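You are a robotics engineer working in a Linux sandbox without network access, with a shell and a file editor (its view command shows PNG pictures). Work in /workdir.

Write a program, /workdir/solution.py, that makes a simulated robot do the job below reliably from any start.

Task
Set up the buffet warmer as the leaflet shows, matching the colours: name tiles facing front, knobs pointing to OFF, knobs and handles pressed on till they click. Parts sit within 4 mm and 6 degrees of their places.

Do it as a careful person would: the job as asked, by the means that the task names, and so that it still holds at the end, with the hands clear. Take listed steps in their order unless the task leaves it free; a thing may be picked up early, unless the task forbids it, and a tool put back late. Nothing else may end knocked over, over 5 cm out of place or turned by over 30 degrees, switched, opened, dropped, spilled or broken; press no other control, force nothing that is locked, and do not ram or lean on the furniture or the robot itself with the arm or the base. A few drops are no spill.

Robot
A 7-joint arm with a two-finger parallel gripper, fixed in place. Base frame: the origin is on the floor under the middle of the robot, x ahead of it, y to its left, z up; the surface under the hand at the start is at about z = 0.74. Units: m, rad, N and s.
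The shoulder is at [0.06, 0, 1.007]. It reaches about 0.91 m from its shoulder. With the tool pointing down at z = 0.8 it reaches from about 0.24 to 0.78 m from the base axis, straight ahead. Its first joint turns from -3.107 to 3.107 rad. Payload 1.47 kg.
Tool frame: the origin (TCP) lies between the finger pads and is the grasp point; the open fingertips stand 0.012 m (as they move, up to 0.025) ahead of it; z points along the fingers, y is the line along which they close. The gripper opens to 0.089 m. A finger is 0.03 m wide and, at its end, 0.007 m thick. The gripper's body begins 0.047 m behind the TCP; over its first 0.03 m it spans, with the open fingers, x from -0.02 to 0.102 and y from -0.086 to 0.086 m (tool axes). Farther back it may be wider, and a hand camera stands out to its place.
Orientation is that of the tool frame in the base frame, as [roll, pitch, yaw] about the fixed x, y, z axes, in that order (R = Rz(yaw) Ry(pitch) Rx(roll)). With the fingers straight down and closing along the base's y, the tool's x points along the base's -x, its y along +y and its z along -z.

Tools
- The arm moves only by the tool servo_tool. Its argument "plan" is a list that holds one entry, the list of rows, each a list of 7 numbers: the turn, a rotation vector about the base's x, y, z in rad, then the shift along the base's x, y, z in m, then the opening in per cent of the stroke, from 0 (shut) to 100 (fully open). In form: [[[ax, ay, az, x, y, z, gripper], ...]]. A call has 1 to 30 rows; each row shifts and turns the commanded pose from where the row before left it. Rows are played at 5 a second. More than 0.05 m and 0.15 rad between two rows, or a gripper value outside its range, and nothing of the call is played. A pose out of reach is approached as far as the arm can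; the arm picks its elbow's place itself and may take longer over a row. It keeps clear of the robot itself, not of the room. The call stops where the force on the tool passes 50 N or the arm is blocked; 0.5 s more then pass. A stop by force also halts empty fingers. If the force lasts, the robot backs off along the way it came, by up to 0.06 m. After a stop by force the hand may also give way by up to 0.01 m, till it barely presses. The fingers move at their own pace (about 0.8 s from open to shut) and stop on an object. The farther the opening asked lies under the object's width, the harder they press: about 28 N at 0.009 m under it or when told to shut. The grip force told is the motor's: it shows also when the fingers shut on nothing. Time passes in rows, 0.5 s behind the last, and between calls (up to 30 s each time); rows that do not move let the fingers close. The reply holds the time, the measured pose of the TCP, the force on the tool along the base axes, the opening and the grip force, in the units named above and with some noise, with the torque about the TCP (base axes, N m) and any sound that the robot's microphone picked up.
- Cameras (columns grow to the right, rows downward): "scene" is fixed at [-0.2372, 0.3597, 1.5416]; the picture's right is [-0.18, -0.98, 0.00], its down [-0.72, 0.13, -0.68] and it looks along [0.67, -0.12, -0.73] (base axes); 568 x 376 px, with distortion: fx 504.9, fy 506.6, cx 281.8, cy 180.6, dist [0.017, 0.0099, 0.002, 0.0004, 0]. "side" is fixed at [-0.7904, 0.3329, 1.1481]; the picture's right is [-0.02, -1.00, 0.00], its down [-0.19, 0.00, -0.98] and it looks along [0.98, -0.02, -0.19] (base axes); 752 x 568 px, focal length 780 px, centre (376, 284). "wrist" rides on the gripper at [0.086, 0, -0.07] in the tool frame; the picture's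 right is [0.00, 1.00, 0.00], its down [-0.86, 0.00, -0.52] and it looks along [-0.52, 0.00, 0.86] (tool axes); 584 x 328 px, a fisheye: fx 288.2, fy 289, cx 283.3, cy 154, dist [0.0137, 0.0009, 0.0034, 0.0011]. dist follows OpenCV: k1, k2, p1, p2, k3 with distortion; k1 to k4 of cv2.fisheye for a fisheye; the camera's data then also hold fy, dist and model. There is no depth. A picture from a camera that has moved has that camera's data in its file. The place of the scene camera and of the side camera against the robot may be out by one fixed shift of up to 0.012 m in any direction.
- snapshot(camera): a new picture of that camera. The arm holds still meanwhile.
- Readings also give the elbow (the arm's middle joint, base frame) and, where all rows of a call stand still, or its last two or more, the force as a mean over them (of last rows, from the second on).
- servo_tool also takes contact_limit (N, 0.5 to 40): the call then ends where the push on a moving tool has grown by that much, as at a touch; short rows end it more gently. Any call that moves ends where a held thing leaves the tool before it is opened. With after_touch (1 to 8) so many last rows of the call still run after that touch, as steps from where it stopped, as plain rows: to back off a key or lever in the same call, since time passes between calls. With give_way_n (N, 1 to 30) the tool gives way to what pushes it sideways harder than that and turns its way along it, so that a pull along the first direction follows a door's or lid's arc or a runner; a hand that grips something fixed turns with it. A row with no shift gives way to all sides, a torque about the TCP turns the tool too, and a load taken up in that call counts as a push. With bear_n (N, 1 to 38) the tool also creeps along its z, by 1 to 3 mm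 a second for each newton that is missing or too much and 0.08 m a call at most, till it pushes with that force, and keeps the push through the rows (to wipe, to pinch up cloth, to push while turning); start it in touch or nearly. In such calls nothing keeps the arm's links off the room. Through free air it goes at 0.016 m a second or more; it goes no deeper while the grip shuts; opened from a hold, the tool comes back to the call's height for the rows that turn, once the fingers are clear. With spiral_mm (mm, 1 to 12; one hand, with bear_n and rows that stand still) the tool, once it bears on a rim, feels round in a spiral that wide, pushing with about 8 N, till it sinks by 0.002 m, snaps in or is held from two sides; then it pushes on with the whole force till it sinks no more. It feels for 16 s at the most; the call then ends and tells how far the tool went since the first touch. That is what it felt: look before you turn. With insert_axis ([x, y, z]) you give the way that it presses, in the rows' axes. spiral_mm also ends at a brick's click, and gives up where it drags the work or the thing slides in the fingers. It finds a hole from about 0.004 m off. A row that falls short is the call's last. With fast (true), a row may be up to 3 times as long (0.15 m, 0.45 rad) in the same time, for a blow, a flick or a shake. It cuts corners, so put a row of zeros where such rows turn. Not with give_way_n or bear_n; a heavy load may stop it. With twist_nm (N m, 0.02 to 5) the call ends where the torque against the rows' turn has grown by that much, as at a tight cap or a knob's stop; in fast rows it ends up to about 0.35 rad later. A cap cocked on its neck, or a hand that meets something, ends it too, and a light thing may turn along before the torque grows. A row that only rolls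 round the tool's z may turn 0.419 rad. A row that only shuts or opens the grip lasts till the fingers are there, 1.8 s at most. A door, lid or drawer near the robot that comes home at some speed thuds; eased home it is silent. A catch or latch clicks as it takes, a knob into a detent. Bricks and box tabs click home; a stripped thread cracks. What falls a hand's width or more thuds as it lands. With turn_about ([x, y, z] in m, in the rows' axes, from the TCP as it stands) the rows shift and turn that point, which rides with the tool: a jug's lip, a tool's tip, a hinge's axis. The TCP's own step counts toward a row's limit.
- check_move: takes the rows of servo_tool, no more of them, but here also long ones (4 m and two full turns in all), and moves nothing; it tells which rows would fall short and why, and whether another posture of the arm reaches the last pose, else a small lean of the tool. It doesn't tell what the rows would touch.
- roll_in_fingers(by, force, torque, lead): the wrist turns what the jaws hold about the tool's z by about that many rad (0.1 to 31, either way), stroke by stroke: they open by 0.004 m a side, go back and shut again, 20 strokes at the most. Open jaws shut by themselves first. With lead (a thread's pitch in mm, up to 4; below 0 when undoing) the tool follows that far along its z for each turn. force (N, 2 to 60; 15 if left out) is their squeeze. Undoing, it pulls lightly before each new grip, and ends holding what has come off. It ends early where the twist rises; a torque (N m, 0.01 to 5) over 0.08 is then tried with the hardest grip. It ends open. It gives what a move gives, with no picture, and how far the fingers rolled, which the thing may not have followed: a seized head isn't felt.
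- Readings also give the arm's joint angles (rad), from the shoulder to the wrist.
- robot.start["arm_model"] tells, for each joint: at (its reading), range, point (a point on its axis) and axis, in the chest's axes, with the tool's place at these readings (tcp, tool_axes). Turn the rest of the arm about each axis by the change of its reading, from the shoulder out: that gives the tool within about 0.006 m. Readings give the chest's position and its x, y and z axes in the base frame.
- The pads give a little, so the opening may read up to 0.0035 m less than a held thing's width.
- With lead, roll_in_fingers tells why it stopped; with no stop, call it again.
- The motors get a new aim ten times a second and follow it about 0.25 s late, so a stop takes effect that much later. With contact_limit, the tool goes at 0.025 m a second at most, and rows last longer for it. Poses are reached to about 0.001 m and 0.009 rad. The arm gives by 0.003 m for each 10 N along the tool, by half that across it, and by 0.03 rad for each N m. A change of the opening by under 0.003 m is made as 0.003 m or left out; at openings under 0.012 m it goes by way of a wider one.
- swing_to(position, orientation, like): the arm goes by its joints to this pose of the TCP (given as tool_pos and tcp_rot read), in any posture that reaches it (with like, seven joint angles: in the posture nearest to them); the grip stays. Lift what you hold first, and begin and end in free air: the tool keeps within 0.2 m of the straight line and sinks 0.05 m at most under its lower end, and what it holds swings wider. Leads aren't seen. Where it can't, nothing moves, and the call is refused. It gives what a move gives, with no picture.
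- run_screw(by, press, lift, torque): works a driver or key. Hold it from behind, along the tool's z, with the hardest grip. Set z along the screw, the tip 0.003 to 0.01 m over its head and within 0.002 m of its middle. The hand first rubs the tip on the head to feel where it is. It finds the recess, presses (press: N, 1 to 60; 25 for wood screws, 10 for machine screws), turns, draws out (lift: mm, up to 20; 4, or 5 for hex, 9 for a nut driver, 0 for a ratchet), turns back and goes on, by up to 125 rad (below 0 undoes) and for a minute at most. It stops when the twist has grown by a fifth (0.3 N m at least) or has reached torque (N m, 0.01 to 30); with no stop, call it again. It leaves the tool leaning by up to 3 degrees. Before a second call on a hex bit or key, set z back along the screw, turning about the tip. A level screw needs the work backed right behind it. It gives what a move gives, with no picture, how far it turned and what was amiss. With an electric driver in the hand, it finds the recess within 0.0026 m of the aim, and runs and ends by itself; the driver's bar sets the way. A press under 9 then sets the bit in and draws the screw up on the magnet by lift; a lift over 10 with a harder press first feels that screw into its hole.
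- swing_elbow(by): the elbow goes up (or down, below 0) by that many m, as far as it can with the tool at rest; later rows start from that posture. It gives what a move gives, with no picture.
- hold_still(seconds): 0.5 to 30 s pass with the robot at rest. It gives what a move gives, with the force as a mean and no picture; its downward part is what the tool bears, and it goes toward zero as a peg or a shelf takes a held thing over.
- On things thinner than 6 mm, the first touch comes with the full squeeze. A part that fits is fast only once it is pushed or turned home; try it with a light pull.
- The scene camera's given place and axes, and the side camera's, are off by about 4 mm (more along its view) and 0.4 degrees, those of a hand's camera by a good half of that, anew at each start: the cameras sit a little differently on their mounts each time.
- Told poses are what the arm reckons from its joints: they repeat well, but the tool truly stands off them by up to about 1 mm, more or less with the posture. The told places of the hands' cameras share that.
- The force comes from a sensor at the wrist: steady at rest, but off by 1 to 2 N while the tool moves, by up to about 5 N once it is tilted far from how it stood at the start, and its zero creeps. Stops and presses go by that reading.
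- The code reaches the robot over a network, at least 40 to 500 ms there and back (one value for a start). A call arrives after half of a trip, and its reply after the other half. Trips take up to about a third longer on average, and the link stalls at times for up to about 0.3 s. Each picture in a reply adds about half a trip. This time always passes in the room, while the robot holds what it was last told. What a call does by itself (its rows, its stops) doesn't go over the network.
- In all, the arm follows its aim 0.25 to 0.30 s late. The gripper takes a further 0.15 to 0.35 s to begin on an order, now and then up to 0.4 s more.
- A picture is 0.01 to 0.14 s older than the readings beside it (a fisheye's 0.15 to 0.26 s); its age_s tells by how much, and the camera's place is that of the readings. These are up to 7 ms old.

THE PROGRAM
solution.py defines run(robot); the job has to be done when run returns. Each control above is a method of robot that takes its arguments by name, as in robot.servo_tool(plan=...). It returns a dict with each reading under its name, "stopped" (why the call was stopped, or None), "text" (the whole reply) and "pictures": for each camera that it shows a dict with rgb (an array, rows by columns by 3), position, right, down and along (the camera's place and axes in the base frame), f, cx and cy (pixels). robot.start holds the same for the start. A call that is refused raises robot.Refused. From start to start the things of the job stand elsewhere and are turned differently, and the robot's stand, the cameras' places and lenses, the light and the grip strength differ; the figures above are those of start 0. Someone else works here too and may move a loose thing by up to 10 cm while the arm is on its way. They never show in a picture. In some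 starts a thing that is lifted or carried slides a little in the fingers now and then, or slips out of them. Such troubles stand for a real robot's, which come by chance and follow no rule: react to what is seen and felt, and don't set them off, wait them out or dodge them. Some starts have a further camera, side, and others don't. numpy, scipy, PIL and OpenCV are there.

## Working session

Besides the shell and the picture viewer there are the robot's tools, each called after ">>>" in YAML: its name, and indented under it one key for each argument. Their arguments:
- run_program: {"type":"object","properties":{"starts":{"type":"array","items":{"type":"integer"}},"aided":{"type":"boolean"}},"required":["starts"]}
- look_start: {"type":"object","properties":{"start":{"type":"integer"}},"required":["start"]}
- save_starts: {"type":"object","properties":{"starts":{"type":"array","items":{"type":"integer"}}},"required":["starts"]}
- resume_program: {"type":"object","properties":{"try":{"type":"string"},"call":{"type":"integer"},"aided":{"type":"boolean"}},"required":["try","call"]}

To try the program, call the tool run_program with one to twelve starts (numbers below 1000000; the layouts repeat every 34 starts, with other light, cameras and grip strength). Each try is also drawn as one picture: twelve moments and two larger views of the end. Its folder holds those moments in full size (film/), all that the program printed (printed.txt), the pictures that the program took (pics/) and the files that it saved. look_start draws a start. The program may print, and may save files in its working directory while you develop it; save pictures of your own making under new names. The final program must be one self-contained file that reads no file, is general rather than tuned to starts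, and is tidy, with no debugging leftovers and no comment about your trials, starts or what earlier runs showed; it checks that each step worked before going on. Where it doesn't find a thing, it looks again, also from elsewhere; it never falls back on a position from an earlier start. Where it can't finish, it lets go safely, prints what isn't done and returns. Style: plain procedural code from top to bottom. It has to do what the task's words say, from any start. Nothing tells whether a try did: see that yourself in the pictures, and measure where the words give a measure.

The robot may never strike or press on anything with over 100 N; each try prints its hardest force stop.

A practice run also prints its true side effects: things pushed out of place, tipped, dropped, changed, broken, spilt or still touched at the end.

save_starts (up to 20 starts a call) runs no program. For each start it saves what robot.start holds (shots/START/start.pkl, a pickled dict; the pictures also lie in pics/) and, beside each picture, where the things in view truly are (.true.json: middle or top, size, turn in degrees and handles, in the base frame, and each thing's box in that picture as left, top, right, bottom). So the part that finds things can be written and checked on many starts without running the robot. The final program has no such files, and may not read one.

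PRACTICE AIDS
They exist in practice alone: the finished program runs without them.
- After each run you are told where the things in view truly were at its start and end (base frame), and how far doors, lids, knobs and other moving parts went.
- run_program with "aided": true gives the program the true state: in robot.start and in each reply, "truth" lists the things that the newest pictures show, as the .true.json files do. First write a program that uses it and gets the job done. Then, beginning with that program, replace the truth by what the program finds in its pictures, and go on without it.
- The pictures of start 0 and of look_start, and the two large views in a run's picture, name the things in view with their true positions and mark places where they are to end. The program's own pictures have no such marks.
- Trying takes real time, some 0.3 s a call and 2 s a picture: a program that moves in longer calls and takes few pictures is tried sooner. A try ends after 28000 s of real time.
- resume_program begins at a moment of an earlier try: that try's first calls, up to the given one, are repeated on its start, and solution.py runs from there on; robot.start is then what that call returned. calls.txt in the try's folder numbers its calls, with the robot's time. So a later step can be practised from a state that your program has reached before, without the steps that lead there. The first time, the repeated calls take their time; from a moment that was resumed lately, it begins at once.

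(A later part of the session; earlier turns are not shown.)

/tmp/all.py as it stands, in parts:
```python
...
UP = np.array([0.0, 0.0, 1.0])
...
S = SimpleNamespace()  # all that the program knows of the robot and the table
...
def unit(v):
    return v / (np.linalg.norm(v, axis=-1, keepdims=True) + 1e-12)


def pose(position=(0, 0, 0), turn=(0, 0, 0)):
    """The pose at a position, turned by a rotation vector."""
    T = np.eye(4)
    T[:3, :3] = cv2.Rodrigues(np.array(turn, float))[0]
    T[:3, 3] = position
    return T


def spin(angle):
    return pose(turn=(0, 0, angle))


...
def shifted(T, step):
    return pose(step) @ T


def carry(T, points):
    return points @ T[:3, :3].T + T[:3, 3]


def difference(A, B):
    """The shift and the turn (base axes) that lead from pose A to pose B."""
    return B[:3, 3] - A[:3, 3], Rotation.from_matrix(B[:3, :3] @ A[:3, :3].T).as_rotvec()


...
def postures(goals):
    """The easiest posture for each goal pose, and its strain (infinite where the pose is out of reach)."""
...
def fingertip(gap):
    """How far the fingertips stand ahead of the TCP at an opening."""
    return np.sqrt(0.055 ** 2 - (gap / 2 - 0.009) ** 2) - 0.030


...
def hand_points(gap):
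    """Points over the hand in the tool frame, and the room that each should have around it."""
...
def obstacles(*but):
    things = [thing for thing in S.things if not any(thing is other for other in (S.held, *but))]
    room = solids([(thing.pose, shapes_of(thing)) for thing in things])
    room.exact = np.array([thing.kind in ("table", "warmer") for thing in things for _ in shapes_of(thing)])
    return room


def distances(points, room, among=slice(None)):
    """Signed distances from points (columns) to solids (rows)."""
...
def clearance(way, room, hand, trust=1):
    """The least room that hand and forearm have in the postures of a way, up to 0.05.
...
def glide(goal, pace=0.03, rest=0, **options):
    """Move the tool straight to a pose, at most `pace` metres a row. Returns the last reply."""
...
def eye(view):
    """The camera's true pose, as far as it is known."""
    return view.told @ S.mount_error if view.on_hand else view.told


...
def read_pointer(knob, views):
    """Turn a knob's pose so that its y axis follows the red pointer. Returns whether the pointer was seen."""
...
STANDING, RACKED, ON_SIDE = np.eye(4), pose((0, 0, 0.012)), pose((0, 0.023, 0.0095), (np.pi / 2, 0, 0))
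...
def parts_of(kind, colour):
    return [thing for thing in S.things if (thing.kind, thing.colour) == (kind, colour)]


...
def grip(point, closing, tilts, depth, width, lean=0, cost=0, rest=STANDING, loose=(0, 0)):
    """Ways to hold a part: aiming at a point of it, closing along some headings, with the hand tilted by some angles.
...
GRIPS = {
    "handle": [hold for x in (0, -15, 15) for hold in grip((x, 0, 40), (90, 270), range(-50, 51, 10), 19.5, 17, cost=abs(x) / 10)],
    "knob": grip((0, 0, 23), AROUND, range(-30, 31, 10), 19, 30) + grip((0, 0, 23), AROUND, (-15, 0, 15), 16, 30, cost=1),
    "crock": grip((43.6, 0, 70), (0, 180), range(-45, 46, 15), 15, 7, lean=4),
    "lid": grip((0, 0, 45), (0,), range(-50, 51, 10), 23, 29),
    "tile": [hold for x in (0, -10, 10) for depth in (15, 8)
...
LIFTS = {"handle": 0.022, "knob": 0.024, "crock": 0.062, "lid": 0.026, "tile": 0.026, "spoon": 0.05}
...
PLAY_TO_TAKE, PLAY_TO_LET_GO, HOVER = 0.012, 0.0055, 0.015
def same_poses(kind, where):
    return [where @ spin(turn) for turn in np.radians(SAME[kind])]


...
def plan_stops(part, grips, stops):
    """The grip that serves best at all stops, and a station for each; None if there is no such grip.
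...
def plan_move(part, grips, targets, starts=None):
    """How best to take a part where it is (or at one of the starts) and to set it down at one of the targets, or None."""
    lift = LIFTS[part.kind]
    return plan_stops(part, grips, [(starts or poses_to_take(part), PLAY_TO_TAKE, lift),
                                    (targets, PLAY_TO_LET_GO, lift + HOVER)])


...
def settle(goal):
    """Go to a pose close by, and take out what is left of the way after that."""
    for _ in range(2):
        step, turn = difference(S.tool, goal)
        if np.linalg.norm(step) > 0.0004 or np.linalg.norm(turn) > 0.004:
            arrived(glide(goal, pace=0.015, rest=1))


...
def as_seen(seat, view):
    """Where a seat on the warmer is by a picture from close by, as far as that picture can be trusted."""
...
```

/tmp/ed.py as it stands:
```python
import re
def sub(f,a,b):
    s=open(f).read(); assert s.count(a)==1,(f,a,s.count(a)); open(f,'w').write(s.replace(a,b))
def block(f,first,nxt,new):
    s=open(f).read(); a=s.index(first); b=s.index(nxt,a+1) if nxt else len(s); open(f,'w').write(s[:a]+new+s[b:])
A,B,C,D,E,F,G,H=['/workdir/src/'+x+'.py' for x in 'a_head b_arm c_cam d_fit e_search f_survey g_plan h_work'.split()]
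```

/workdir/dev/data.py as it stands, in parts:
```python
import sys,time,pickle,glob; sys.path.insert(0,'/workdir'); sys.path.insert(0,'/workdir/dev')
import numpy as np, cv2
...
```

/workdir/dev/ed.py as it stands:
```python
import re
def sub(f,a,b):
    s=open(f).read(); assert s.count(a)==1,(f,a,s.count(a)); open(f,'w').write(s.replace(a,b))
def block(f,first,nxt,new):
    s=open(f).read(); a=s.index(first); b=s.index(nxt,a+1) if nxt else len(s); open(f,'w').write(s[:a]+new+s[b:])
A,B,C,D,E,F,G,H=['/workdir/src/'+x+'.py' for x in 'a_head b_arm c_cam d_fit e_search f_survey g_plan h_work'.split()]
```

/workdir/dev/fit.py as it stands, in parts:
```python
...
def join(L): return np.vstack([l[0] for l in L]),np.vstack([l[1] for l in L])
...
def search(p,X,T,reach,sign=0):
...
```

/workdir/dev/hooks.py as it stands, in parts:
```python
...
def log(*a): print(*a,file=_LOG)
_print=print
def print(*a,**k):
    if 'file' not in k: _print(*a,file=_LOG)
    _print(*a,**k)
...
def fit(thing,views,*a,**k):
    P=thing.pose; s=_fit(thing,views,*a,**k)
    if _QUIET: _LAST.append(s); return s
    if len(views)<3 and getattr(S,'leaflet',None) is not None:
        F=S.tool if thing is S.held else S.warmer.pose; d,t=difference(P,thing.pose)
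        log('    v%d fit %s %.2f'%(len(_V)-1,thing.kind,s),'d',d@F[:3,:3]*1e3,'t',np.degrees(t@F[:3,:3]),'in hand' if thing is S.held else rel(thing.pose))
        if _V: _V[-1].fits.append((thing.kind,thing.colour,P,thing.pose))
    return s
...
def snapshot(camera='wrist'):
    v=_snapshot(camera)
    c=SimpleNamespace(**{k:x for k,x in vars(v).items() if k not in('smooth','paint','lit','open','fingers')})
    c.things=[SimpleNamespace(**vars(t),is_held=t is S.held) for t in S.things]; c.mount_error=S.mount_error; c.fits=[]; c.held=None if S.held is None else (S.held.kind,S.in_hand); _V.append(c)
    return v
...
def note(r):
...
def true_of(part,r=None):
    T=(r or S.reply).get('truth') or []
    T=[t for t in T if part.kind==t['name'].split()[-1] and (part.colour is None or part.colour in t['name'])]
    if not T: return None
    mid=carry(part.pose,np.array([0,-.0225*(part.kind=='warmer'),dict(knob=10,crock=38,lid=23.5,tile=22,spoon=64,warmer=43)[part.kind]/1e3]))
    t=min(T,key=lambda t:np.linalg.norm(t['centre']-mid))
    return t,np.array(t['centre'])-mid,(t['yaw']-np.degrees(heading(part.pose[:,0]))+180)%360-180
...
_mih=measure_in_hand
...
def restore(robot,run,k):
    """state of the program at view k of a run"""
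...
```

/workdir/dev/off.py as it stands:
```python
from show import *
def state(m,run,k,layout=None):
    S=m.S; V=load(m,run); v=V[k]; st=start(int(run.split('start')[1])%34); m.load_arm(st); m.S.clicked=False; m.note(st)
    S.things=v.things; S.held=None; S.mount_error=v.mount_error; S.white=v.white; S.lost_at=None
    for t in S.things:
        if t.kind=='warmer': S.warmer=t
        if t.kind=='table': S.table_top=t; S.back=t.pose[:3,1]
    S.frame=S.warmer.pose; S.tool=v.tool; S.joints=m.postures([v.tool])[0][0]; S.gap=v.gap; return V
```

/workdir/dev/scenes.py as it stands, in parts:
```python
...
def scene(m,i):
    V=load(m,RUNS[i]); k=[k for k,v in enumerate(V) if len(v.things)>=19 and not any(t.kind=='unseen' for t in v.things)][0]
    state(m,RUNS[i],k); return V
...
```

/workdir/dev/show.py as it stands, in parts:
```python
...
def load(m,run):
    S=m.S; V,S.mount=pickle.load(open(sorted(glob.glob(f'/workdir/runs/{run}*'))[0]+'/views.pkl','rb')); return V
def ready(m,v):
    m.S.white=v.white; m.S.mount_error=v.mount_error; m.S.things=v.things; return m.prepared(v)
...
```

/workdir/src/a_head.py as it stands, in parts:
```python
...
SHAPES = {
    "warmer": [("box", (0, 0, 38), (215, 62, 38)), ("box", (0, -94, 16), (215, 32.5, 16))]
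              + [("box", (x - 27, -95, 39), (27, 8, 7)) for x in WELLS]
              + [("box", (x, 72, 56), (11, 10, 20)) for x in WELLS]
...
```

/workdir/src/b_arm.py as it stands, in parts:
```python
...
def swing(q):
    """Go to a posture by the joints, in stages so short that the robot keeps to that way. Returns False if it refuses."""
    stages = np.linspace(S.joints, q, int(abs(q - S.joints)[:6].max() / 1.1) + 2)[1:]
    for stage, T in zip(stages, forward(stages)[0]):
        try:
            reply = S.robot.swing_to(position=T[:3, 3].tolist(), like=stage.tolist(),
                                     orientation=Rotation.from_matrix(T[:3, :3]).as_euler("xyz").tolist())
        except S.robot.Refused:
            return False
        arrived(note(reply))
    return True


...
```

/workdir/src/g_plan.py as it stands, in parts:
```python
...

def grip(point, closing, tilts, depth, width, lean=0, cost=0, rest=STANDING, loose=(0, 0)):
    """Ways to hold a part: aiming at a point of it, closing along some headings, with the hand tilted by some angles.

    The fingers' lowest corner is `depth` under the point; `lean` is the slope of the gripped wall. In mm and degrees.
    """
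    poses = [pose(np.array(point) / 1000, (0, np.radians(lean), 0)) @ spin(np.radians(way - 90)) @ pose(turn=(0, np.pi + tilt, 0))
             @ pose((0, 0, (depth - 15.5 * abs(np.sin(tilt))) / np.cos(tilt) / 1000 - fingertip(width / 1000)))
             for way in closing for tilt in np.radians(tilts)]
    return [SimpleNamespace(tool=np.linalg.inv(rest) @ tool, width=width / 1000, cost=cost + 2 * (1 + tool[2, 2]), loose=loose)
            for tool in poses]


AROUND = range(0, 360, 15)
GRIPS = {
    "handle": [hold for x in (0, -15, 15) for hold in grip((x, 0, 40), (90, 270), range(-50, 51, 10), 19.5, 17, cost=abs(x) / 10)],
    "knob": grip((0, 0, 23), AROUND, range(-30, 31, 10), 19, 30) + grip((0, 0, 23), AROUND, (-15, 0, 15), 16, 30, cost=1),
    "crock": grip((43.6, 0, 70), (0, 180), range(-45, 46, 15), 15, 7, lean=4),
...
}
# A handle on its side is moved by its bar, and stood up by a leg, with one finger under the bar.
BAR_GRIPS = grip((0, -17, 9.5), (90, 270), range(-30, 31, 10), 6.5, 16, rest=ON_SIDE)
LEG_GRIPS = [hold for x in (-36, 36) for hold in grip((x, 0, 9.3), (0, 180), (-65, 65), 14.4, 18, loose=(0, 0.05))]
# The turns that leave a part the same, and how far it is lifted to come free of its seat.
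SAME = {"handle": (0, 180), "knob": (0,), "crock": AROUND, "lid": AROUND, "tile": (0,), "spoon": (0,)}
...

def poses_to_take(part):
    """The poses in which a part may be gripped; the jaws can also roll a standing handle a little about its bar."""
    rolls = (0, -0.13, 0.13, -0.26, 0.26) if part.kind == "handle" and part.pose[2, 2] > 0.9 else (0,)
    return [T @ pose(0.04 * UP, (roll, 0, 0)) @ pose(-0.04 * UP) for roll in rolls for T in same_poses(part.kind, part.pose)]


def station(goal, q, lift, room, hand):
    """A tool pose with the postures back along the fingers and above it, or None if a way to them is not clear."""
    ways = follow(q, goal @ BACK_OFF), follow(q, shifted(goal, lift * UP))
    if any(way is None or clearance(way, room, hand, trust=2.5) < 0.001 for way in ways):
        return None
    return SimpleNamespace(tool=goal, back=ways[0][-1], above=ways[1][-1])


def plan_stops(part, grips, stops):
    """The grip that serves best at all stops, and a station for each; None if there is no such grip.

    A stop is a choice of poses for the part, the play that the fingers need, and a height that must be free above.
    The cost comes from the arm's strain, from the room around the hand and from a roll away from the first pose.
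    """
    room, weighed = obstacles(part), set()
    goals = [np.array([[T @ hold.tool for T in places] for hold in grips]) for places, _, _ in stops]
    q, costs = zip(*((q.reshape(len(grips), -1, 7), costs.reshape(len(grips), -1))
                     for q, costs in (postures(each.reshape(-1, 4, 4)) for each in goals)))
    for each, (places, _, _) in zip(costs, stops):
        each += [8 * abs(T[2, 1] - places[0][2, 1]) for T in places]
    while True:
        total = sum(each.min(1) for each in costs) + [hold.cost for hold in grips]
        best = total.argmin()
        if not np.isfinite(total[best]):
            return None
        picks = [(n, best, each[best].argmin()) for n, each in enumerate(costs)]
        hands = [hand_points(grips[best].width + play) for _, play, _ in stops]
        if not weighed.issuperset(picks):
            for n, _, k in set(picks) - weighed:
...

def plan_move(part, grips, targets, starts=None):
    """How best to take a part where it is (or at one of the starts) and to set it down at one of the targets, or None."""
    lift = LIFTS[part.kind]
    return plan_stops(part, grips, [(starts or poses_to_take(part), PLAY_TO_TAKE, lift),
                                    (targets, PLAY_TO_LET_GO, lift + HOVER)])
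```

```bash
cd /workdir && cat > dev/x3.py <<'E'

def run(robot):
    v=restore(robot,'016_start27',69); part=S.held
    seat=S.warmer.pose@pose((-.125,.074,.040)); view=snapshot(); _mih(view); seat=as_seen(seat,view)
    def true():
        t=[t for t in S.reply['truth'] if t['name']=='yellow buffet spoon'][0]; part.pose=S.tool@S.in_hand; x=true_of(part)
        return 'd%s yaw %.1f tilt %s'%(x[1]@S.warmer.pose[:3,:3]*1e3,x[2],t['tilt'])
    def tap(x,y,a):
        tool=seat@pose((x/1e3,y/1e3,0),(0,0,np.radians(a)))@np.linalg.inv(S.in_hand)
        settle(shifted(tool,.038*UP)); F=S.force
        r=glide(shifted(tool,.028*UP),pace=.001,contact_limit=2)
        _print('t%.0f'%r['time_s'],x,y,a,'above %.1f'%((S.tool[2,3]-tool[2,3])*1e3),'off',(S.tool[:3,3]-tool[:3,3])[:2]@S.warmer.pose[:2,:2]*1e3,'F',(S.force-F)@S.warmer.pose[:3,:3],'gap %.1f'%(S.gap*1e3),true())
        glide(shifted(S.tool,(tool[2,3]+.038-S.tool[2,3])*UP),pace=.005)
    for x in (0,-1,1,-2,2,-3,3): tap(x,0,0)
    for y in (-1,1,-2,2,-3,3): tap(0,y,0)
    for a in (6,-6,10,-10,14,-14,20,-20): tap(0,0,a)
    for k in range(3):
        S.reply=note(S.robot.hold_still(seconds=30)); _print('still %.1f'%(S.gap*1e3),true())
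E
./mk dev/x3.py
```

```text
(no output)
```

>>> resume_program:
  try: "016_start27"
  call: 469
  aided: true

```text
start 27: the program ran to its end; ended at 1242 s after 89 calls; force stops 0; side effects: bw spoon yellow is still touched; picture: runs/021_start27/film.png
truly, at the start (base frame, m): buffet warmer middle [0.445, 0.391, 0.783], turned -47.0 degrees; yellow crock middle [0.175, 0.537, 0.778], turned 129.0 degrees; crock lid middle [0.535, -0.034, 0.763], turned 133.0 degrees; yellow name tile middle [0.291, 0.185, 0.774], turned -44.0 degrees; yellow buffet spoon middle [0.412, 0.045, 0.816], turned -46.0 degrees; red crock middle [0.27, 0.641, 0.778], turned 79.0 degrees; crock lid middle [0.713, -0.096, 0.763], turned -62.0 degrees; red name tile middle [0.184, 0.29, 0.774], turned -44.0 degrees; red buffet spoon middle [0.37, 0.088, 0.816], turned -46.0 degrees; green crock middle [0.11, 0.411, 0.778], turned 65.0 degrees; crock lid middle [0.646, 0.025, 0.763], turned 48.0 degrees; green name tile middle [0.237, 0.238, 0.774], turned -44.0 degrees; green buffet spoon middle [0.329, 0.131, 0.816], turned -46.0 degrees; white heat knob middle [0.21, 0.374, 0.75], turned -19.0 degrees; white heat knob middle [0.264, 0.347, 0.75], turned -88.0 degrees; white heat knob middle [0.309, 0.283, 0.75], turned -10.0 degrees
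truly, at the end (base frame, m): buffet warmer middle [0.445, 0.391, 0.783], turned -47.0 degrees; yellow crock middle [0.376, 0.498, 0.803], turned 129.0 degrees; crock lid middle [0.462, 0.407, 0.859], turned 177.0 degrees; yellow name tile middle [0.288, 0.454, 0.794], turned -47.0 degrees; yellow buffet spoon middle [0.432, 0.549, 0.881], turned -68.0 degrees; red crock middle [0.462, 0.408, 0.803], turned 61.0 degrees; crock lid middle [0.548, 0.315, 0.859], turned -19.0 degrees; red name tile middle [0.374, 0.362, 0.794], turned -47.0 degrees; red buffet spoon middle [0.37, 0.088, 0.816], turned -46.0 degrees; green crock middle [0.547, 0.315, 0.803], turned 18.0 degrees; crock lid middle [0.377, 0.499, 0.859], turned 106.0 degrees; green name tile middle [0.459, 0.27, 0.794], turned -47.0 degrees; green buffet spoon middle [0.329, 0.131, 0.816], turned -46.0 degrees; white heat knob middle [0.497, 0.228, 0.782], turned -43.0 degrees; white heat knob middle [0.412, 0.32, 0.782], turned -46.0 degrees; white heat knob middle [0.327, 0.411, 0.782], turned -47.0 degrees
t1022 0 0 0 above 35.9 off [-0.3  0.6] F [ 0.2 -0.1  0.6] gap 33.6 d[ 0.   1.  -0.9] yaw 0.1 tilt 1
t1029 -1 0 0 above 27.8 off [ 0.2 -0.2] F [0.  0.  0.4] gap 33.6 d[ 0.2  0.8 -0.8] yaw 0.1 tilt 1
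t1036 1 0 0 above 27.7 off [-0.1 -0.2] F [-0.1 -0.1  0.1] gap 33.6 d[-0.   1.1 -0.7] yaw 0.1 tilt 1
t1043 -2 0 0 above 28.7 off [1.1 0.2] F [ 1.8 -0.3  0.7] gap 33.6 d[-0.5  1.2 -0.7] yaw 0.1 tilt 1
t1049 2 0 0 above 35.8 off [0.  0.6] F [0.1 0.1 0.3] gap 33.6 d[ 0.1  0.4 -0.8] yaw 0.1 tilt 1
t1055 -3 0 0 above 35.7 off [-0.5  0.7] F [-0.2  0.3  0.8] gap 33.6 d[ 0.6  0.8 -0.7] yaw 0.1 tilt 1
t1060 3 0 0 above 35.6 off [-0.   1.2] F [ 0.1 -0.1  0.2] gap 33.6 d[-0.3  0.5 -0.6] yaw 0.0 tilt 1
t1067 0 -1 0 above 27.9 off [-0.1  0.1] F [-0.1 -0.2  0.2] gap 33.6 d[-0.4  1.6 -0.9] yaw 0.1 tilt 1
t1074 0 1 0 above 28.0 off [ 0.2 -0.6] F [ 0.1 -0.1  0.1] gap 33.6 d[-0.   1.1 -1. ] yaw -0.4 tilt 1
t1081 0 -2 0 above 28.0 off [0. 0.] F [-0.5 -0.1  0.3] gap 33.6 d[ 0.7  1.5 -1. ] yaw -0.5 tilt 1
t1087 0 2 0 above 35.7 off [0.2 0.3] F [ 0.1 -0.1  0.7] gap 33.6 d[ 0.3  1.5 -0.7] yaw 0.0 tilt 1
t1094 0 -3 0 above 28.3 off [-0.2  0.2] F [0.1 0.1 0.1] gap 33.6 d[ 0.3  1.4 -0.3] yaw -0.6 tilt 1
t1099 0 3 0 above 35.5 off [-0.1 -0.5] F [-0.   0.1  0.1] gap 33.6 d[ 0.4  1.2 -0.5] yaw -0.7 tilt 1
t1105 0 0 6 above 35.6 off [-0.3  0.3] F [0.1 0.  0.6] gap 33.6 d[ 0.3  1.4 -0.6] yaw -0.7 tilt 1
t1110 0 0 -6 above 35.6 off [0.  0.4] F [ 0.1 -0.1  0.5] gap 33.6 d[ 0.1  0.8 -0.6] yaw -0.7 tilt 1
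t1116 0 0 10 above 35.5 off [-0.3  0.3] F [-0.4  0.1  0.5] gap 33.6 d[-0.4  1.9 -0.5] yaw 0.0 tilt 1
t1123 0 0 -10 above 35.6 off [0.1 0.3] F [0.1 0.1 0.7] gap 33.6 d[-0.2  1.1 -0.6] yaw -0.6 tilt 1
t1129 0 0 14 above 35.6 off [-0.1  0.5] F [-0.1  0.1  0.7] gap 33.6 d[-0.6  1.8 -0.6] yaw 0.0 tilt 1
t1135 0 0 -14 above 35.6 off [ 0.1 -0. ] F [0.3 0.2 0.8] gap 33.6 d[-0.1  1.3 -0.6] yaw -0.8 tilt 1
t1142 0 0 20 above 35.5 off [ 0.2 -0.1] F [-0.1  0.1  0.9] gap 33.6 d[-0.8  1.1 -0.5] yaw -0.1 tilt 0
t1148 0 0 -20 above 35.7 off [-0.  -0.6] F [-0.1 -0.4  0.2] gap 33.6 d[ 0.7  1.2 -0.7] yaw -0.5 tilt 1
still 33.6 d[ 0.6  0.9 -0.9] yaw -0.5 tilt 1
still 33.6 d[ 0.6  0.9 -0.9] yaw -0.5 tilt 1
still 33.6 d[ 0.6  0.9 -0.9] yaw -0.5 tilt 1
```

```bash
cd /workdir && python - <<'E'
s=open('dev/x3.py').read()
a=s.index("    for x in (0,-1")
s=s[:a]+'''    for a in (0,6,-6,9,-9,12,-12,16,-16,20,-20,25,-25): tap(0,-1.3,a)
    for x in (-2.5,-2,-1.5,1.5,2,2.5): tap(x,-1.3,0)
    for y in (-4.5,-4,-3.5,0,.5,1): tap(0,y,0)
'''
open('dev/x3.py','w').write(s)
E
./mk dev/x3.py
```

```text
(no output)
```

>>> resume_program:
  try: "016_start27"
  call: 469
  aided: true

```text
start 27: the program ran to its end; ended at 1182 s after 102 calls; force stops 0; side effects: bw spoon yellow is still touched; picture: runs/022_start27/film.png
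truly, at the start (base frame, m): buffet warmer middle [0.445, 0.391, 0.783], turned -47.0 degrees; yellow crock middle [0.175, 0.537, 0.778], turned 129.0 degrees; crock lid middle [0.535, -0.034, 0.763], turned 133.0 degrees; yellow name tile middle [0.291, 0.185, 0.774], turned -44.0 degrees; yellow buffet spoon middle [0.412, 0.045, 0.816], turned -46.0 degrees; red crock middle [0.27, 0.641, 0.778], turned 79.0 degrees; crock lid middle [0.713, -0.096, 0.763], turned -62.0 degrees; red name tile middle [0.184, 0.29, 0.774], turned -44.0 degrees; red buffet spoon middle [0.37, 0.088, 0.816], turned -46.0 degrees; green crock middle [0.11, 0.411, 0.778], turned 65.0 degrees; crock lid middle [0.646, 0.025, 0.763], turned 48.0 degrees; green name tile middle [0.237, 0.238, 0.774], turned -44.0 degrees; green buffet spoon middle [0.329, 0.131, 0.816], turned -46.0 degrees; white heat knob middle [0.21, 0.374, 0.75], turned -19.0 degrees; white heat knob middle [0.264, 0.347, 0.75], turned -88.0 degrees; white heat knob middle [0.309, 0.283, 0.75], turned -10.0 degrees
truly, at the end (base frame, m): buffet warmer middle [0.445, 0.391, 0.783], turned -47.0 degrees; yellow crock middle [0.376, 0.498, 0.803], turned 129.0 degrees; crock lid middle [0.462, 0.407, 0.859], turned 177.0 degrees; yellow name tile middle [0.288, 0.454, 0.794], turned -47.0 degrees; yellow buffet spoon middle [0.433, 0.551, 0.881], turned -48.0 degrees; red crock middle [0.462, 0.408, 0.803], turned 61.0 degrees; crock lid middle [0.548, 0.315, 0.859], turned -19.0 degrees; red name tile middle [0.374, 0.362, 0.794], turned -47.0 degrees; red buffet spoon middle [0.37, 0.088, 0.816], turned -46.0 degrees; green crock middle [0.547, 0.315, 0.803], turned 18.0 degrees; crock lid middle [0.377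, 0.499, 0.859], turned 106.0 degrees; green name tile middle [0.459, 0.27, 0.794], turned -47.0 degrees; green buffet spoon middle [0.329, 0.131, 0.816], turned -46.0 degrees; white heat knob middle [0.497, 0.228, 0.782], turned -43.0 degrees; white heat knob middle [0.412, 0.32, 0.782], turned -46.0 degrees; white heat knob middle [0.327, 0.411, 0.782], turned -47.0 degrees
 1.3 -0.7] yaw 0.0 tilt 1
t1030 0 -1.3 6 above 28.0 off [-0.2  0.2] F [ 0.1 -0.1  0. ] gap 33.6 d[ 0.1  1.3 -1.1] yaw 0.1 tilt 1
t1037 0 -1.3 -6 above 27.8 off [-0.1 -0.2] F [-0.1  0.1  0.1] gap 33.6 d[ 0.3  1.7 -0.9] yaw -0.8 tilt 1
t1044 0 -1.3 9 above 32.7 off [0.3 0.4] F [0.1 0.  0.7] gap 33.6 d[-0.8  1.7 -0.8] yaw -0.9 tilt 0
t1051 0 -1.3 -9 above 32.6 off [-0.2 -0.3] F [ 0.  -0.6  0.8] gap 33.6 d[ 0.2  1.8 -0.7] yaw -0.1 tilt 1
t1058 0 -1.3 12 above 33.1 off [-0.3 -0.5] F [-0.2 -0.1  0.7] gap 33.6 d[-0.3  1.  -0.2] yaw 0.0 tilt 1
t1065 0 -1.3 -12 above 33.6 off [0.4 0.3] F [0.1 0.1 0.6] gap 33.6 d[-0.3  0.9 -0.7] yaw -0.7 tilt 0
t1072 0 -1.3 16 above 33.9 off [-0.4 -0.3] F [-0.1  0.2  0.4] gap 33.6 d[-0.3  0.7 -1. ] yaw -0.4 tilt 1
t1079 0 -1.3 -16 above 34.2 off [ 0.1 -0.2] F [-0.2  0.6  0.6] gap 33.6 d[ 0.   1.4 -0.3] yaw -0.8 tilt 0
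t1086 0 -1.3 20 above 35.4 off [-0.  -0.1] F [-0.1 -0.1  0.5] gap 33.6 d[-0.5  1.  -0.4] yaw -0.1 tilt 0
t1092 0 -1.3 -20 above 34.8 off [ 0.3 -0.3] F [-0.4  0.1  0.9] gap 33.6 d[ 0.5  0.8 -0.9] yaw 0.1 tilt 1
t1099 0 -1.3 25 above 35.4 off [-0.   0.4] F [-0.1 -0.1  0.7] gap 33.6 d[-1.   0.9 -0.5] yaw -0.6 tilt 0
t1106 0 -1.3 -25 above 35.1 off [-0.5 -0.2] F [0.1 0.2 0.6] gap 33.6 d[ 0.5  1.6 -0.2] yaw -0.8 tilt 0
t1112 -2.5 -1.3 0 above 35.5 off [-1.   0.1] F [0.1 0.  0.5] gap 33.6 d[ 0.8  1.4 -0.5] yaw -0.1 tilt 1
t1118 -2 -1.3 0 above 28.4 off [ 0.8 -0.2] F [ 1.1 -0.   0.3] gap 33.6 d[-0.4  1.5 -0.5] yaw -0.5 tilt 1
t1125 -1.5 -1.3 0 above 32.0 off [1. 0.] F [ 0.1  0.  -0.2] gap 33.6 d[ 0.   1.9 -1.1] yaw 0.1 tilt 0
t1132 1.5 -1.3 0 above 29.1 off [-0.5  0.4] F [-1.1  0.1 -0.4] gap 33.6 d[ 0.   1.9 -0.2] yaw 0.0 tilt 0
t1139 2 -1.3 0 above 30.9 off [-0.6 -0.7] F [-1.5 -0.3 -0.2] gap 33.6 d[-0.3  1.6  0. ] yaw 0.1 tilt 0
t1145 2.5 -1.3 0 above 35.1 off [0.5 0. ] F [0.1 0.2 0.7] gap 33.6 d[ 0.   1.1 -0.2] yaw 0.1 tilt 1
t1150 0 -4.5 0 above 35.3 off [-0.5 -0.3] F [ 0.  -0.1  0.3] gap 33.6 d[ 0.1  1.5 -0.4] yaw 0.1 tilt 0
t1157 0 -4 0 above 28.5 off [-0.2  0.2] F [-0.   0.3  0.2] gap 33.6 d[ 0.3  2.6 -0.6] yaw 0.1 tilt 1
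t1164 0 -3.5 0 above 28.2 off [-0.1  0.5] F [-0.2 -0.1  0.1] gap 33.6 d[ 0.2  1.7 -0.3] yaw -0.7 tilt 1
t1169 0 0 0 above 35.3 off [0.3 0.4] F [-0.1 -0.1  0.6] gap 33.6 d[ 0.3  1.9 -0.4] yaw -0.2 tilt 1
t1175 0 0.5 0 above 35.4 off [0.1 0.5] F [-0.1  0.1  0.7] gap 33.6 d[ 0.1  2.2 -0.4] yaw -0.6 tilt 1
t1180 0 1 0 above 35.5 off [-0.1 -0.3] F [ 0.2 -0.1  0.3] gap 33.6 d[ 0.4  2.2 -0.6] yaw -0.6 tilt 1
```

```bash
cd /workdir && python - <<'E'
import sys; sys.path.insert(0,'/workdir/dev')
from ed import *
sub(A,'''    "warmer": [("box", (0, 0, 38), (215, 62, 38)), ("box", (0, -94, 16), (215, 32.5, 16))]
''','''    "warmer": [("box", (0, -32, 12.5), (215, 94, 12.5)), ("box", (0, -94, 16), (215, 32.5, 16))]
              + [("box", (0, y, 38), (215, 20, 38)) for y in (-42, 42)]
              + [("box", (x, 0, 38), (half, 62, 38)) for x, half in ((-192, 23), (-62.5, 18.5), (62.5, 18.5), (192, 23))]
''')
block(G,'def grip(','AROUND = ','''def grip(point, closing, tilts, depth, width, lean=0, cost=0, rest=STANDING, loose=0):
    """Ways to hold a part: aiming at a point of it, closing along some headings, with the hand tilted by some angles.

    The fingers' lowest corner is `depth` past the point, and the pads are `lean` off the upright. In mm and degrees.
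    `loose` is how far the part may roll between the pads.
    """
    aim = pose(np.array(point) / 1000, np.radians(closing[0]) * UP) @ pose(turn=(0, np.radians(lean), 0))
    poses = [aim @ spin(np.radians(way - closing[0] - 90)) @ pose(turn=(0, np.pi + tilt, 0))
             @ pose((0, 0, (depth - 15.5 * abs(np.sin(tilt))) / np.cos(tilt) / 1000 - fingertip(width / 1000)))
             for way in closing for tilt in np.radians(tilts)]
    return [SimpleNamespace(tool=np.linalg.inv(rest) @ tool, width=width / 1000, cost=cost + 2 * (1 + tool[2, 2]),
                            loose=np.radians(loose)) for tool in poses]


''')
sub(G,'''19.5, 17, cost=abs(x) / 10)],
''','''19.5, 17.5, cost=abs(x) / 10)]
              + grip((0, 0, 40), (90, 270), range(-30, 31, 15), 19.5, 23.3, lean=30, cost=2, loose=3)
              + grip((0, 0, 40), (90, 270), range(-20, 21, 10), 13, 24, lean=45, cost=2, loose=3),
''')
block(G,'# A handle on its side is moved','# The turns that leave','''BAR_GRIPS = grip((0, -17, 9.5), (90, 270), range(-30, 31, 10), 6.5, 16, rest=ON_SIDE)  # for a handle on its side
''')
block(G,'def poses_to_take','def station','')
sub(G,'''    The cost comes from the arm's strain, from the room around the hand and from a roll away from the first pose.
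''','''    The cost comes from the arm's strain and from the room around the hand.
''')
sub(G,'''    for each, (places, _, _) in zip(costs, stops):
        each += [8 * abs(T[2, 1] - places[0][2, 1]) for T in places]
''','')
block(G,'def plan_move',None,'''def plan_move(part, grips, targets, start=None):
    """How best to take a part where it is (or at another start) and to set it down at one of the targets, or None."""
    starts, lift = same_poses(part.kind, part.pose if start is None else start), LIFTS[part.kind]
    return plan_stops(part, grips, [(starts, PLAY_TO_TAKE, lift), (targets, PLAY_TO_LET_GO, lift + HOVER)])
''')
sub(B,'''int(abs(q - S.joints)[:6].max() / 1.1) + 2)[1:]''','''int(abs((q - S.joints) / [1.1, 1.1, 1.1, 1.1, 1.1, 1.1, 2.2]).max()) + 2)[1:]''')
E
cd dev && cat > t48.py <<'E'
from scenes import *
m=lib(); S=m.S
def show(tag,p):
    if p is None: print('   ',tag,'none'); return
    X=[np.linalg.inv(S.warmer.pose)@s.tool for s in p.stations]
    room=m.obstacles(p.part)
    cl=[m.clearance(m.postures([s.tool])[0][0],room,m.hand_points(p.grip.width+pl))*1e3 for s,pl in zip(p.stations,(.012,.0055))]
    print('   ',tag,'cost %.1f w%.0f'%(p.cost,p.grip.width*1e3),*['z%s x%s'%(x[:3,2].round(1),x[:3,0].round(1)) for x in X],'clear',np.array(cl).round(0))
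for i in map(int,sys.argv[1:]):
    scene(m,i); W=S.warmer.pose; H=m.parts_of('handle',None); t0=time.time()
    print(i)
    seats=[W@m.pose((x,0,.076),(0,0,np.pi/2)) for x in (-.2,.2)]
    for h in H:
        if h.pose[2,2]>.5:
            for k in (0,1): show('upright %d'%k,m.plan_move(h,m.GRIPS['handle'],m.same_poses('handle',seats[k])))
    if all(h.pose[2,2]>.5 for h in H): continue
    h=[t for t in H if t.pose[2,2]<.5][0]; up=[t for t in H if t is not h][0]; up.pose=seats[0]
    spots=[W@m.pose((x/1e3,0,.076),np.radians(turn)*m.UP)@m.pose((0,.055,0))@m.ON_SIDE for x,turn in ((-125,270),(0,90),(0,270),(125,90))]
    for s in spots: show('diag',m.plan_move(h,m.GRIPS['handle'],m.same_poses('handle',seats[1]),s))
    show('lay',m.plan_move(h,m.BAR_GRIPS,spots)); print(time.time()-t0)
E
time python t48.py 3 6 12 16 17
```

```text
3
    upright 0 cost 0.2 w18 z[-0.  0. -1.] x[ 1.  -0.2 -0. ] z[-0. -0. -1.] x[ 0.  1. -0.] clear [19. 14.]
    upright 1 cost 0.6 w18 z[ 0.3 -0.1 -0.9] x[ 0.9 -0.2  0.3] z[ 0.   0.3 -0.9] x[0.  0.9 0.3] clear [19. 18.]
    diag none
    diag cost 5.9 w24 z[-0.7 -0.  -0.7] x[ 0.  1. -0.] z[ 0.7 -0.  -0.7] x[ 0.  1. -0.] clear [ 1. 16.]
    diag cost 6.6 w24 z[ 0.7  0.  -0.7] x[-0. -1. -0.] z[ 0.7 -0.  -0.7] x[ 0.  1. -0.] clear [ 1. 16.]
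    diag cost 6.0 w24 z[-0.7  0.2 -0.7] x[0.1 1.  0.1] z[ 0.7  0.2 -0.7] x[-0.1  1.   0.1] clear [ 1. 16.]
    lay cost 2.1 w16 z[-0. -0. -1.] x[ 0.9  0.5 -0. ] z[-0. -0. -1.] x[ 0.  1. -0.] clear [3. 3.]
12.587766885757446
6
    upright 0 cost 0.1 w18 z[-0.  0. -1.] x[ 1.  -0.2 -0. ] z[-0. -0. -1.] x[ 0.  1. -0.] clear [21. 21.]
    upright 1 cost 1.6 w18 z[-0.6  0.1 -0.8] x[-0.8  0.1  0.6] z[ 0.   0.6 -0.8] x[0.  0.8 0.6] clear [21. 11.]
    diag none
    diag none
    diag none
    diag none
    lay cost 2.2 w16 z[-0.  0. -1.] x[ 1.  -0.2 -0. ] z[-0. -0. -1.] x[ 0.  1. -0.] clear [3. 3.]
9.404103517532349
12
    upright 0 cost 1.0 w18 z[ 0.3 -0.1 -0.9] x[ 0.9 -0.2  0.3] z[ 0.   0.3 -0.9] x[0.  0.9 0.3] clear [10. 21.]
    upright 1 cost 1.1 w18 z[ 0.5 -0.1 -0.9] x[ 0.8 -0.2  0.5] z[ 0.   0.5 -0.9] x[0.  0.9 0.5] clear [13. 20.]
    diag none
    diag cost 6.0 w24 z[-0.7  0.2 -0.7] x[0.1 1.  0.1] z[ 0.7  0.2 -0.7] x[-0.1  1.   0.1] clear [ 1. 16.]
    diag cost 6.8 w24 z[ 0.7  0.  -0.7] x[-0. -1. -0.] z[ 0.7 -0.  -0.7] x[ 0.  1. -0.] clear [ 1. 15.]
    diag none
    lay cost 2.1 w16 z[-0. -0. -1.] x[ 0.8  0.5 -0. ] z[-0. -0. -1.] x[ 0.  1. -0.] clear [3. 3.]
12.237728595733643
16
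    upright 0 cost 0.0 w18 z[-0. -0. -1.] x[ 0.9  0.4 -0. ] z[-0. -0. -1.] x[ 0.  1. -0.] clear [21. 13.]
    upright 1 cost 0.4 w18 z[ 0.3  0.1 -0.9] x[0.9 0.3 0.3] z[ 0.   0.3 -0.9] x[0.  0.9 0.3] clear [14. 18.]
    diag none
    diag cost 5.9 w24 z[-0.7  0.2 -0.7] x[0.1 1.  0.1] z[ 0.7  0.2 -0.7] x[-0.1  1.   0.1] clear [ 1. 16.]
    diag cost 7.0 w24 z[ 0.7  0.  -0.7] x[-0. -1. -0.] z[ 0.7 -0.  -0.7] x[ 0.  1. -0.] clear [ 1. 16.]
    diag none
    lay cost 2.1 w16 z[-0. -0. -1.] x[ 0.8  0.6 -0. ] z[-0. -0. -1.] x[ 0.  1. -0.] clear [3. 3.]
11.548983812332153
17
    upright 0 cost 1.0 w18 z[ 0.5  0.  -0.9] x[0.9 0.  0.5] z[ 0.   0.5 -0.9] x[0.  0.9 0.5] clear [ 8. 21.]
    upright 1 cost 0.9 w18 z[ 0.3  0.  -0.9] x[-0.9 -0.  -0.3] z[ 0.   0.3 -0.9] x[-0.  -0.9 -0.3] clear [ 8. 21.]
    upright 0 cost 3.0 w23 z[ 0.3 -0.5 -0.8] x[1.  0.2 0.2] z[ 0.5  0.3 -0.8] x[-0.1  1.   0.2] clear [ 5. 13.]
    upright 1 cost 2.9 w23 z[ 0.3 -0.5 -0.8] x[1.  0.2 0.2] z[ 0.5  0.3 -0.8] x[-0.1  1.   0.2] clear [ 5. 13.]
real	0m57.610s
user	0m53.497s
sys	0m0.937s
```

```bash
cd /workdir/dev && cat > t49.py <<'E'
from scenes import *
m=lib(); S=m.S
for i in map(int,sys.argv[1:]):
    scene(m,i); W=S.warmer.pose; H=m.parts_of('handle',None)
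    seats=[W@m.pose((x,0,.076),(0,0,np.pi/2)) for x in (-.2,.2)]
    h=[t for t in H if t.pose[2,2]<.5][0]; up=[t for t in H if t is not h][0]; up.pose=seats[0]; room=m.obstacles(h)
    spots=[W@m.pose((x/1e3,0,.076),np.radians(turn+d)*m.UP)@m.pose((0,.055,0))@m.ON_SIDE for x,turn in ((-125,270),(0,90),(0,270),(125,90)) for d in (-15,0,15)]
    G=m.grip((0,0,40),(90,270),range(-30,31,15),13,24,lean=45)
    print(i,'r',[np.linalg.norm(s[:2,3]).round(2) for s in seats])
    for s,play in [(s,.012) for s in spots]+[(s,.0055) for s in seats]:
        T=[p@g.tool for p in m.same_poses('handle',s) for g in G]; T=[t for t in T if t[2,2]<0]
        q,c=m.postures(T); hand=m.hand_points(.024+play)
        print(' '.join('%4.1f/%3.0f'%(c[k],1e3*m.clearance(q[k],room,hand)) if np.isfinite(c[k]) else '   -    ' for k in range(len(T))))
    T=[p@g.tool for p in m.same_poses('handle',spots[4]) for g in G]; T=[t for t in T if t[2,2]<0][2]
    hand=m.hand_points(.036); d=m.distances(m.carry(T,hand[0]),room); k=np.argsort(d.min(0))[:400:25]
    print(np.c_[hand[0][k]*1e3,m.carry(np.linalg.inv(W)@T,hand[0][k])*1e3,d.min(0)[k]*1e3][:6])
E
time python t49.py 6
```

```text
6 r [np.float64(0.72), np.float64(0.88)]
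   -        -      0.7/ -8  0.3/ -6  0.5/ -8  1.0/ -8  0.8/ -6  1.7/ -8    -        -    
   -        -      0.2/ -1  0.4/ -5  1.0/ -4  1.3/ -4  1.0/ -5  1.4/ -1    -        -    
   -      0.2/ -6  0.3/ -8  0.5/ -4  1.9/ -3  2.3/ -3  1.2/ -4  1.8/ -8  2.4/ -6    -    
 0.9/ -3  0.8/ -2    -        -        -        -        -        -      0.2/ -2  0.4/ -3
 0.7/ -3    -        -        -        -        -        -        -        -      0.3/ -3
 1.7/ -3    -        -        -        -        -        -        -        -      1.3/ -3
   -        -      1.4/ -2  0.3/  0  0.6/ -3  1.1/ -3  0.9/  0  3.2/ -2    -        -    
   -        -      0.2/  1  0.3/  1  1.1/ -3  1.6/ -3  1.3/  1  2.1/  1    -        -    
   -      0.7/  0  0.3/ -2  0.5/ -2  1.8/ -3  2.1/ -3  1.3/ -2  1.3/ -2  2.4/  0    -    
 1.1/ -3    -        -        -        -        -        -        -        -      0.6/ -3
   -        -        -        -        -        -        -        -        -        -    
   -        -        -        -        -        -        -        -        -        -    
 1.1/  3  0.9/  3  1.2/  4    -        -        -        -      0.2/  4  0.3/  3  0.8/  3    -        -      1.5/  4  0.3/  3  0.5/  3  0.9/  3  0.8/  3  2.5/  4    -        -    
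 1.4/ 15  1.0/ 15    -        -        -        -        -        -      0.2/ 15  0.9/ 15    -        -        -        -        -        -        -        -        -        -    
[[  9.   -67.27 -43.27  48.59  -9.    76.96   0.96]
 [  9.   -55.14 -38.51  36.64  -9.    82.17   9.6 ]
 [ -9.   -25.     4.26 -14.91   9.    73.24  13.  ]
 [ -5.17 -25.    24.26 -29.05   5.17  59.1   14.95]
 [-15.5  -36.5  -34.74  20.8   15.5   92.68  17.91]
 [  5.17  18.    14.26 -52.38  -5.17  96.57  20.57]]
real	0m3.272s
user	0m3.163s
sys	0m0.165s
```

```bash
cd /workdir && python - <<'E'
import sys; sys.path.insert(0,'/workdir/dev')
from ed import *
sub(G,"range(-20, 21, 10), 13, 24, lean=45, cost=2, loose=3),","range(-30, 31, 10), 13, 24, lean=50, cost=2, loose=3),")
s=open('dev/t48.py').read()
a=s.index('    for h in H:')
s=s[:a]+'''    h=[t for t in H if t.pose[2,2]<.5][0]; up=[t for t in H if t is not h][0]
    spots=[W@m.pose((x/1e3,0,.076),np.radians(turn)*m.UP)@m.pose((0,.055,0))@m.ON_SIDE for x,turn in ((-125,270),(0,90),(0,270),(125,90))]
    for s in spots:
        show('diag',m.plan_move(h,m.GRIPS['handle'],m.same_poses('handle',seats[0]),s))
    show('lay',m.plan_move(h,m.BAR_GRIPS,spots)); print(time.time()-t0)
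'''
open('dev/t48.py','w').write(s)
E
cd dev; time python t48.py 3 6 11 12 16 19 22 | cut -c1-130
```

```text
3
    diag cost 3.2 w24 z[ 0.6 -0.  -0.8] x[ 0.  1. -0.] z[-0.8 -0.  -0.6] x[ 0.  1. -0.] clear [ 7. 15.]
    diag cost 3.4 w24 z[-0.6  0.2 -0.8] x[0.1 1.  0.1] z[ 0.8  0.2 -0.6] x[-0.1  1.   0.1] clear [ 5. 15.]
    diag cost 3.2 w24 z[ 0.6 -0.  -0.8] x[ 0.  1. -0.] z[-0.8 -0.  -0.6] x[ 0.  1. -0.] clear [ 7. 15.]
    diag cost 3.4 w24 z[-0.6  0.2 -0.8] x[0.1 1.  0.1] z[ 0.8  0.2 -0.6] x[-0.1  1.   0.1] clear [ 5. 15.]
    lay cost 2.1 w16 z[-0. -0. -1.] x[ 0.9  0.5 -0. ] z[-0. -0. -1.] x[ 0.  1. -0.] clear [3. 3.]
8.402877569198608
6
    diag cost 3.4 w24 z[ 0.6  0.2 -0.8] x[-0.1  1.   0.1] z[-0.8  0.2 -0.6] x[0.1 1.  0.1] clear [ 5. 15.]
    diag cost 4.7 w24 z[-0.6  0.3 -0.7] x[0.2 0.9 0.3] z[ 0.7  0.3 -0.6] x[-0.3  0.9  0.2] clear [ 3. 15.]
    diag cost 3.4 w24 z[ 0.6  0.2 -0.8] x[-0.1  1.   0.1] z[-0.8  0.2 -0.6] x[0.1 1.  0.1] clear [ 5. 15.]
    diag none
    lay cost 2.2 w16 z[-0.  0. -1.] x[ 1.  -0.2 -0. ] z[-0. -0. -1.] x[ 0.  1. -0.] clear [3. 3.]
7.545027732849121
11
    diag cost 3.5 w24 z[ 0.6  0.2 -0.8] x[-0.1  1.   0.1] z[-0.8  0.2 -0.6] x[0.1 1.  0.1] clear [ 5. 15.]
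    diag cost 3.4 w24 z[-0.6  0.2 -0.8] x[0.1 1.  0.1] z[ 0.8  0.2 -0.6] x[-0.1  1.   0.1] clear [ 5. 14.]
    diag cost 3.2 w24 z[ 0.6 -0.  -0.8] x[ 0.  1. -0.] z[-0.8  0.  -0.6] x[ 0.  1. -0.] clear [7. 6.]
    diag cost 4.4 w24 z[-0.6  0.3 -0.7] x[0.2 0.9 0.3] z[ 0.7  0.3 -0.6] x[-0.3  0.9  0.2] clear [ 3. 15.]
    lay cost 2.3 w16 z[ 0. -0. -1.] x[-0.8  0.6 -0. ] z[-0. -0. -1.] x[ 0.  1. -0.] clear [3. 3.]
8.464330434799194
12
    diag cost 3.2 w24 z[ 0.6 -0.  -0.8] x[ 0.  1. -0.] z[-0.8  0.  -0.6] x[ 0.  1. -0.] clear [ 7. 15.]
    diag cost 3.1 w24 z[-0.6 -0.  -0.8] x[ 0.  1. -0.] z[ 0.8 -0.  -0.6] x[ 0.  1. -0.] clear [ 7. 15.]
    diag cost 3.2 w24 z[ 0.6 -0.  -0.8] x[ 0.  1. -0.] z[-0.8  0.  -0.6] x[ 0.  1. -0.] clear [ 7. 15.]
    diag cost 4.5 w24 z[-0.6  0.3 -0.7] x[0.2 0.9 0.3] z[ 0.7  0.3 -0.6] x[-0.3  0.9  0.2] clear [ 3. 15.]
    lay cost 2.1 w16 z[-0. -0. -1.] x[ 0.8  0.5 -0. ] z[-0. -0. -1.] x[ 0.  1. -0.] clear [3. 3.]
8.526450395584106
16
    diag cost 3.1 w24 z[ 0.6 -0.  -0.8] x[ 0.  1. -0.] z[-0.8  0.  -0.6] x[ 0.  1. -0.] clear [ 7. 15.]
    diag cost 3.4 w24 z[-0.6  0.2 -0.8] x[0.1 1.  0.1] z[ 0.8  0.2 -0.6] x[-0.1  1.   0.1] clear [ 5. 15.]
    diag cost 3.2 w24 z[ 0.6 -0.  -0.8] x[ 0.  1. -0.] z[-0.8  0.  -0.6] x[ 0.  1. -0.] clear [ 7. 15.]
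    diag cost 4.6 w24 z[-0.6  0.3 -0.7] x[0.2 0.9 0.3] z[ 0.7  0.3 -0.6] x[-0.3  0.9  0.2] clear [ 3. 15.]
    lay cost 2.1 w16 z[-0. -0. -1.] x[ 0.8  0.6 -0. ] z[-0. -0. -1.] x[ 0.  1. -0.] clear [3. 3.]
8.106640338897705
19
    diag cost 3.1 w24 z[ 0.6 -0.  -0.8] x[ 0.  1. -0.] z[-0.8  0.  -0.6] x[ 0.  1. -0.] clear [ 7. 15.]
    diag cost 3.4 w24 z[-0.6  0.2 -0.8] x[0.1 1.  0.1] z[ 0.8  0.2 -0.6] x[-0.1  1.   0.1] clear [ 5. 15.]
    diag cost 3.2 w24 z[ 0.6 -0.  -0.8] x[ 0.  1. -0.] z[-0.8  0.  -0.6] x[ 0.  1. -0.] clear [ 7. 15.]
    diag cost 3.5 w24 z[-0.6  0.2 -0.8] x[0.1 1.  0.1] z[ 0.8  0.2 -0.6] x[-0.1  1.   0.1] clear [ 5. 15.]
    lay cost 2.4 w16 z[-0. -0. -1.] x[ 1.   0.2 -0. ] z[-0. -0. -1.] x[ 0.  1. -0.] clear [3. 3.]
8.85774564743042
22
    diag cost 3.2 w24 z[ 0.6 -0.  -0.8] x[ 0.  1. -0.] z[-0.8  0.  -0.6] x[ 0.  1. -0.] clear [ 7. 10.]
    diag cost 3.4 w24 z[-0.6 -0.  -0.8] x[-0.  1. -0.] z[ 0.8 -0.  -0.6] x[ 0.  1. -0.] clear [ 5. 15.]
    diag cost 3.2 w24 z[ 0.6 -0.  -0.8] x[ 0.  1. -0.] z[-0.8  0.  -0.6] x[ 0.  1. -0.] clear [ 6. 10.]
    diag cost 4.6 w24 z[-0.6  0.3 -0.7] x[0.2 0.9 0.3] z[ 0.7  0.3 -0.6] x[-0.3  0.9  0.2] clear [ 3. 15.]
    lay cost 2.1 w16 z[-0. -0. -1.] x[ 0.8  0.6 -0. ] z[-0. -0. -1.] x[ 0.  1. -0.] clear [3. 3.]
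8.463721990585327
real	1m0.686s
user	0m58.577s
sys	0m0.608s
```

```bash
cd /workdir/dev && cat > t50.py <<'E'
from off import *
import re
m=lib(); S=m.S; E=[]
for d in sorted(glob.glob('/workdir/runs/%s_*'%sys.argv[1])):
    run=d.split('/')[-1]; L=open(d+'/log.txt').read().split('\n'); V=None
    for n,l in enumerate(L):
        x=re.match(r'\s+v(\d+) SITS knob',l)
        if not x: continue
        t=[re.search(r'yaw (\S+)',u) for u in L[n+1:n+4] if 'TRUE placed' in u]
        if not t: continue
        V=V or load(m,run); v=ready(m,V[int(x[1])]); kind,col,seat,X=v.fits[-1]
        part=min([t for t in v.things if t.kind=='knob'],key=lambda t:np.linalg.norm(t.pose[:3,3]-seat[:3,3])); out=[]
        for mode in range(3):
            part.pose=seat.copy()
            if mode==1: m.fit(part,[v],(.002,.002,0,0,0,0),(6,3,2))
            if mode==2: part.pose=X
            P=part.pose; ok=m.read_pointer(part,[v]); out.append(np.degrees(m.difference(P,part.pose)[1][2]))
        tr=float(t[0][1]); E.append(np.array(out)-tr)
        print(run,x[1],'true %.1f'%tr,E[-1],'sight z %.2f'%m.unit(m.eye(v)[:3,3]-seat[:3,3])[2])
E=np.array(E); print(E.mean(0),E.std(0),abs(E).max(0))
E
python t50.py 016; python bench_hand.py | tail -12
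```

```text
016_start15 22 true 0.5 [-2.84 -1.22 -1.51] sight z 0.76
016_start15 26 true -0.5 [ 0.62  0.34 -0.15] sight z 0.81
016_start15 30 true 1.5 [2.15 1.31 1.08] sight z 0.95
016_start2 22 true 0.7 [ 1.76  0.08 -0.02] sight z 0.76
016_start2 26 true 2.7 [2.66 0.55 0.77] sight z 0.81
016_start2 30 true 0.7 [-2.58 -1.11 -1.23] sight z 0.89
016_start20 22 true -0.3 [-0.23 -0.41 -0.69] sight z 0.96
016_start20 31 true 5.7 [0.   0.16 0.07] sight z 0.96
016_start20 35 true -0.3 [2.14 1.14 1.1 ] sight z 0.95
016_start27 22 true 0.1 [ 0.69 -0.14 -0.49] sight z 0.77
016_start27 26 true 1.1 [-0.57 -0.9  -1.  ] sight z 0.77
016_start27 30 true 4.1 [3.57 0.8  0.51] sight z 0.89
016_start30 22 true -0.2 [ 0.68 -0.45 -0.48] sight z 0.99
016_start30 26 true 2.8 [2.02 0.24 0.11] sight z 0.81
016_start30 43 true 0.8 [0.03 0.41 0.53] sight z 0.70
016_start41 22 true 2.2 [-1.16 -0.1  -0.58] sight z 0.82
016_start41 26 true 1.2 [0.21 0.68 0.02] sight z 0.81
016_start41 30 true -1.8 [ 0.97 -0.97 -1.37] sight z 0.96
016_start47 22 true 0.8 [-0.21 -0.58 -0.98] sight z 0.77
016_start47 26 true -1.2 [-0.78 -0.76 -0.74] sight z 0.99
016_start47 30 true -0.2 [0.42 0.63 0.59] sight z 0.69
[ 0.45 -0.01 -0.21] [1.56 0.72 0.77] [3.57 1.31 1.51]Traceback (most recent call last):
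  File "/workdir/dev/bench_hand.py", line 33, in <module>
    v=setup(m,c); m.measure_in_hand(v); sl=(S.in_hand[:3,3]-first[:3,3])*1e3
  File "/workdir/dev/bench_hand.py", line 24, in setup
    G=[g for g in m.GRIPS[kind]+(m.LEG_GRIPS+m.BAR_GRIPS if kind=='handle' else [])]
                                 ^^^^^^^^^^^
AttributeError: module 's' has no attribute 'LEG_GRIPS'. Did you mean: 'BAR_GRIPS'?
```

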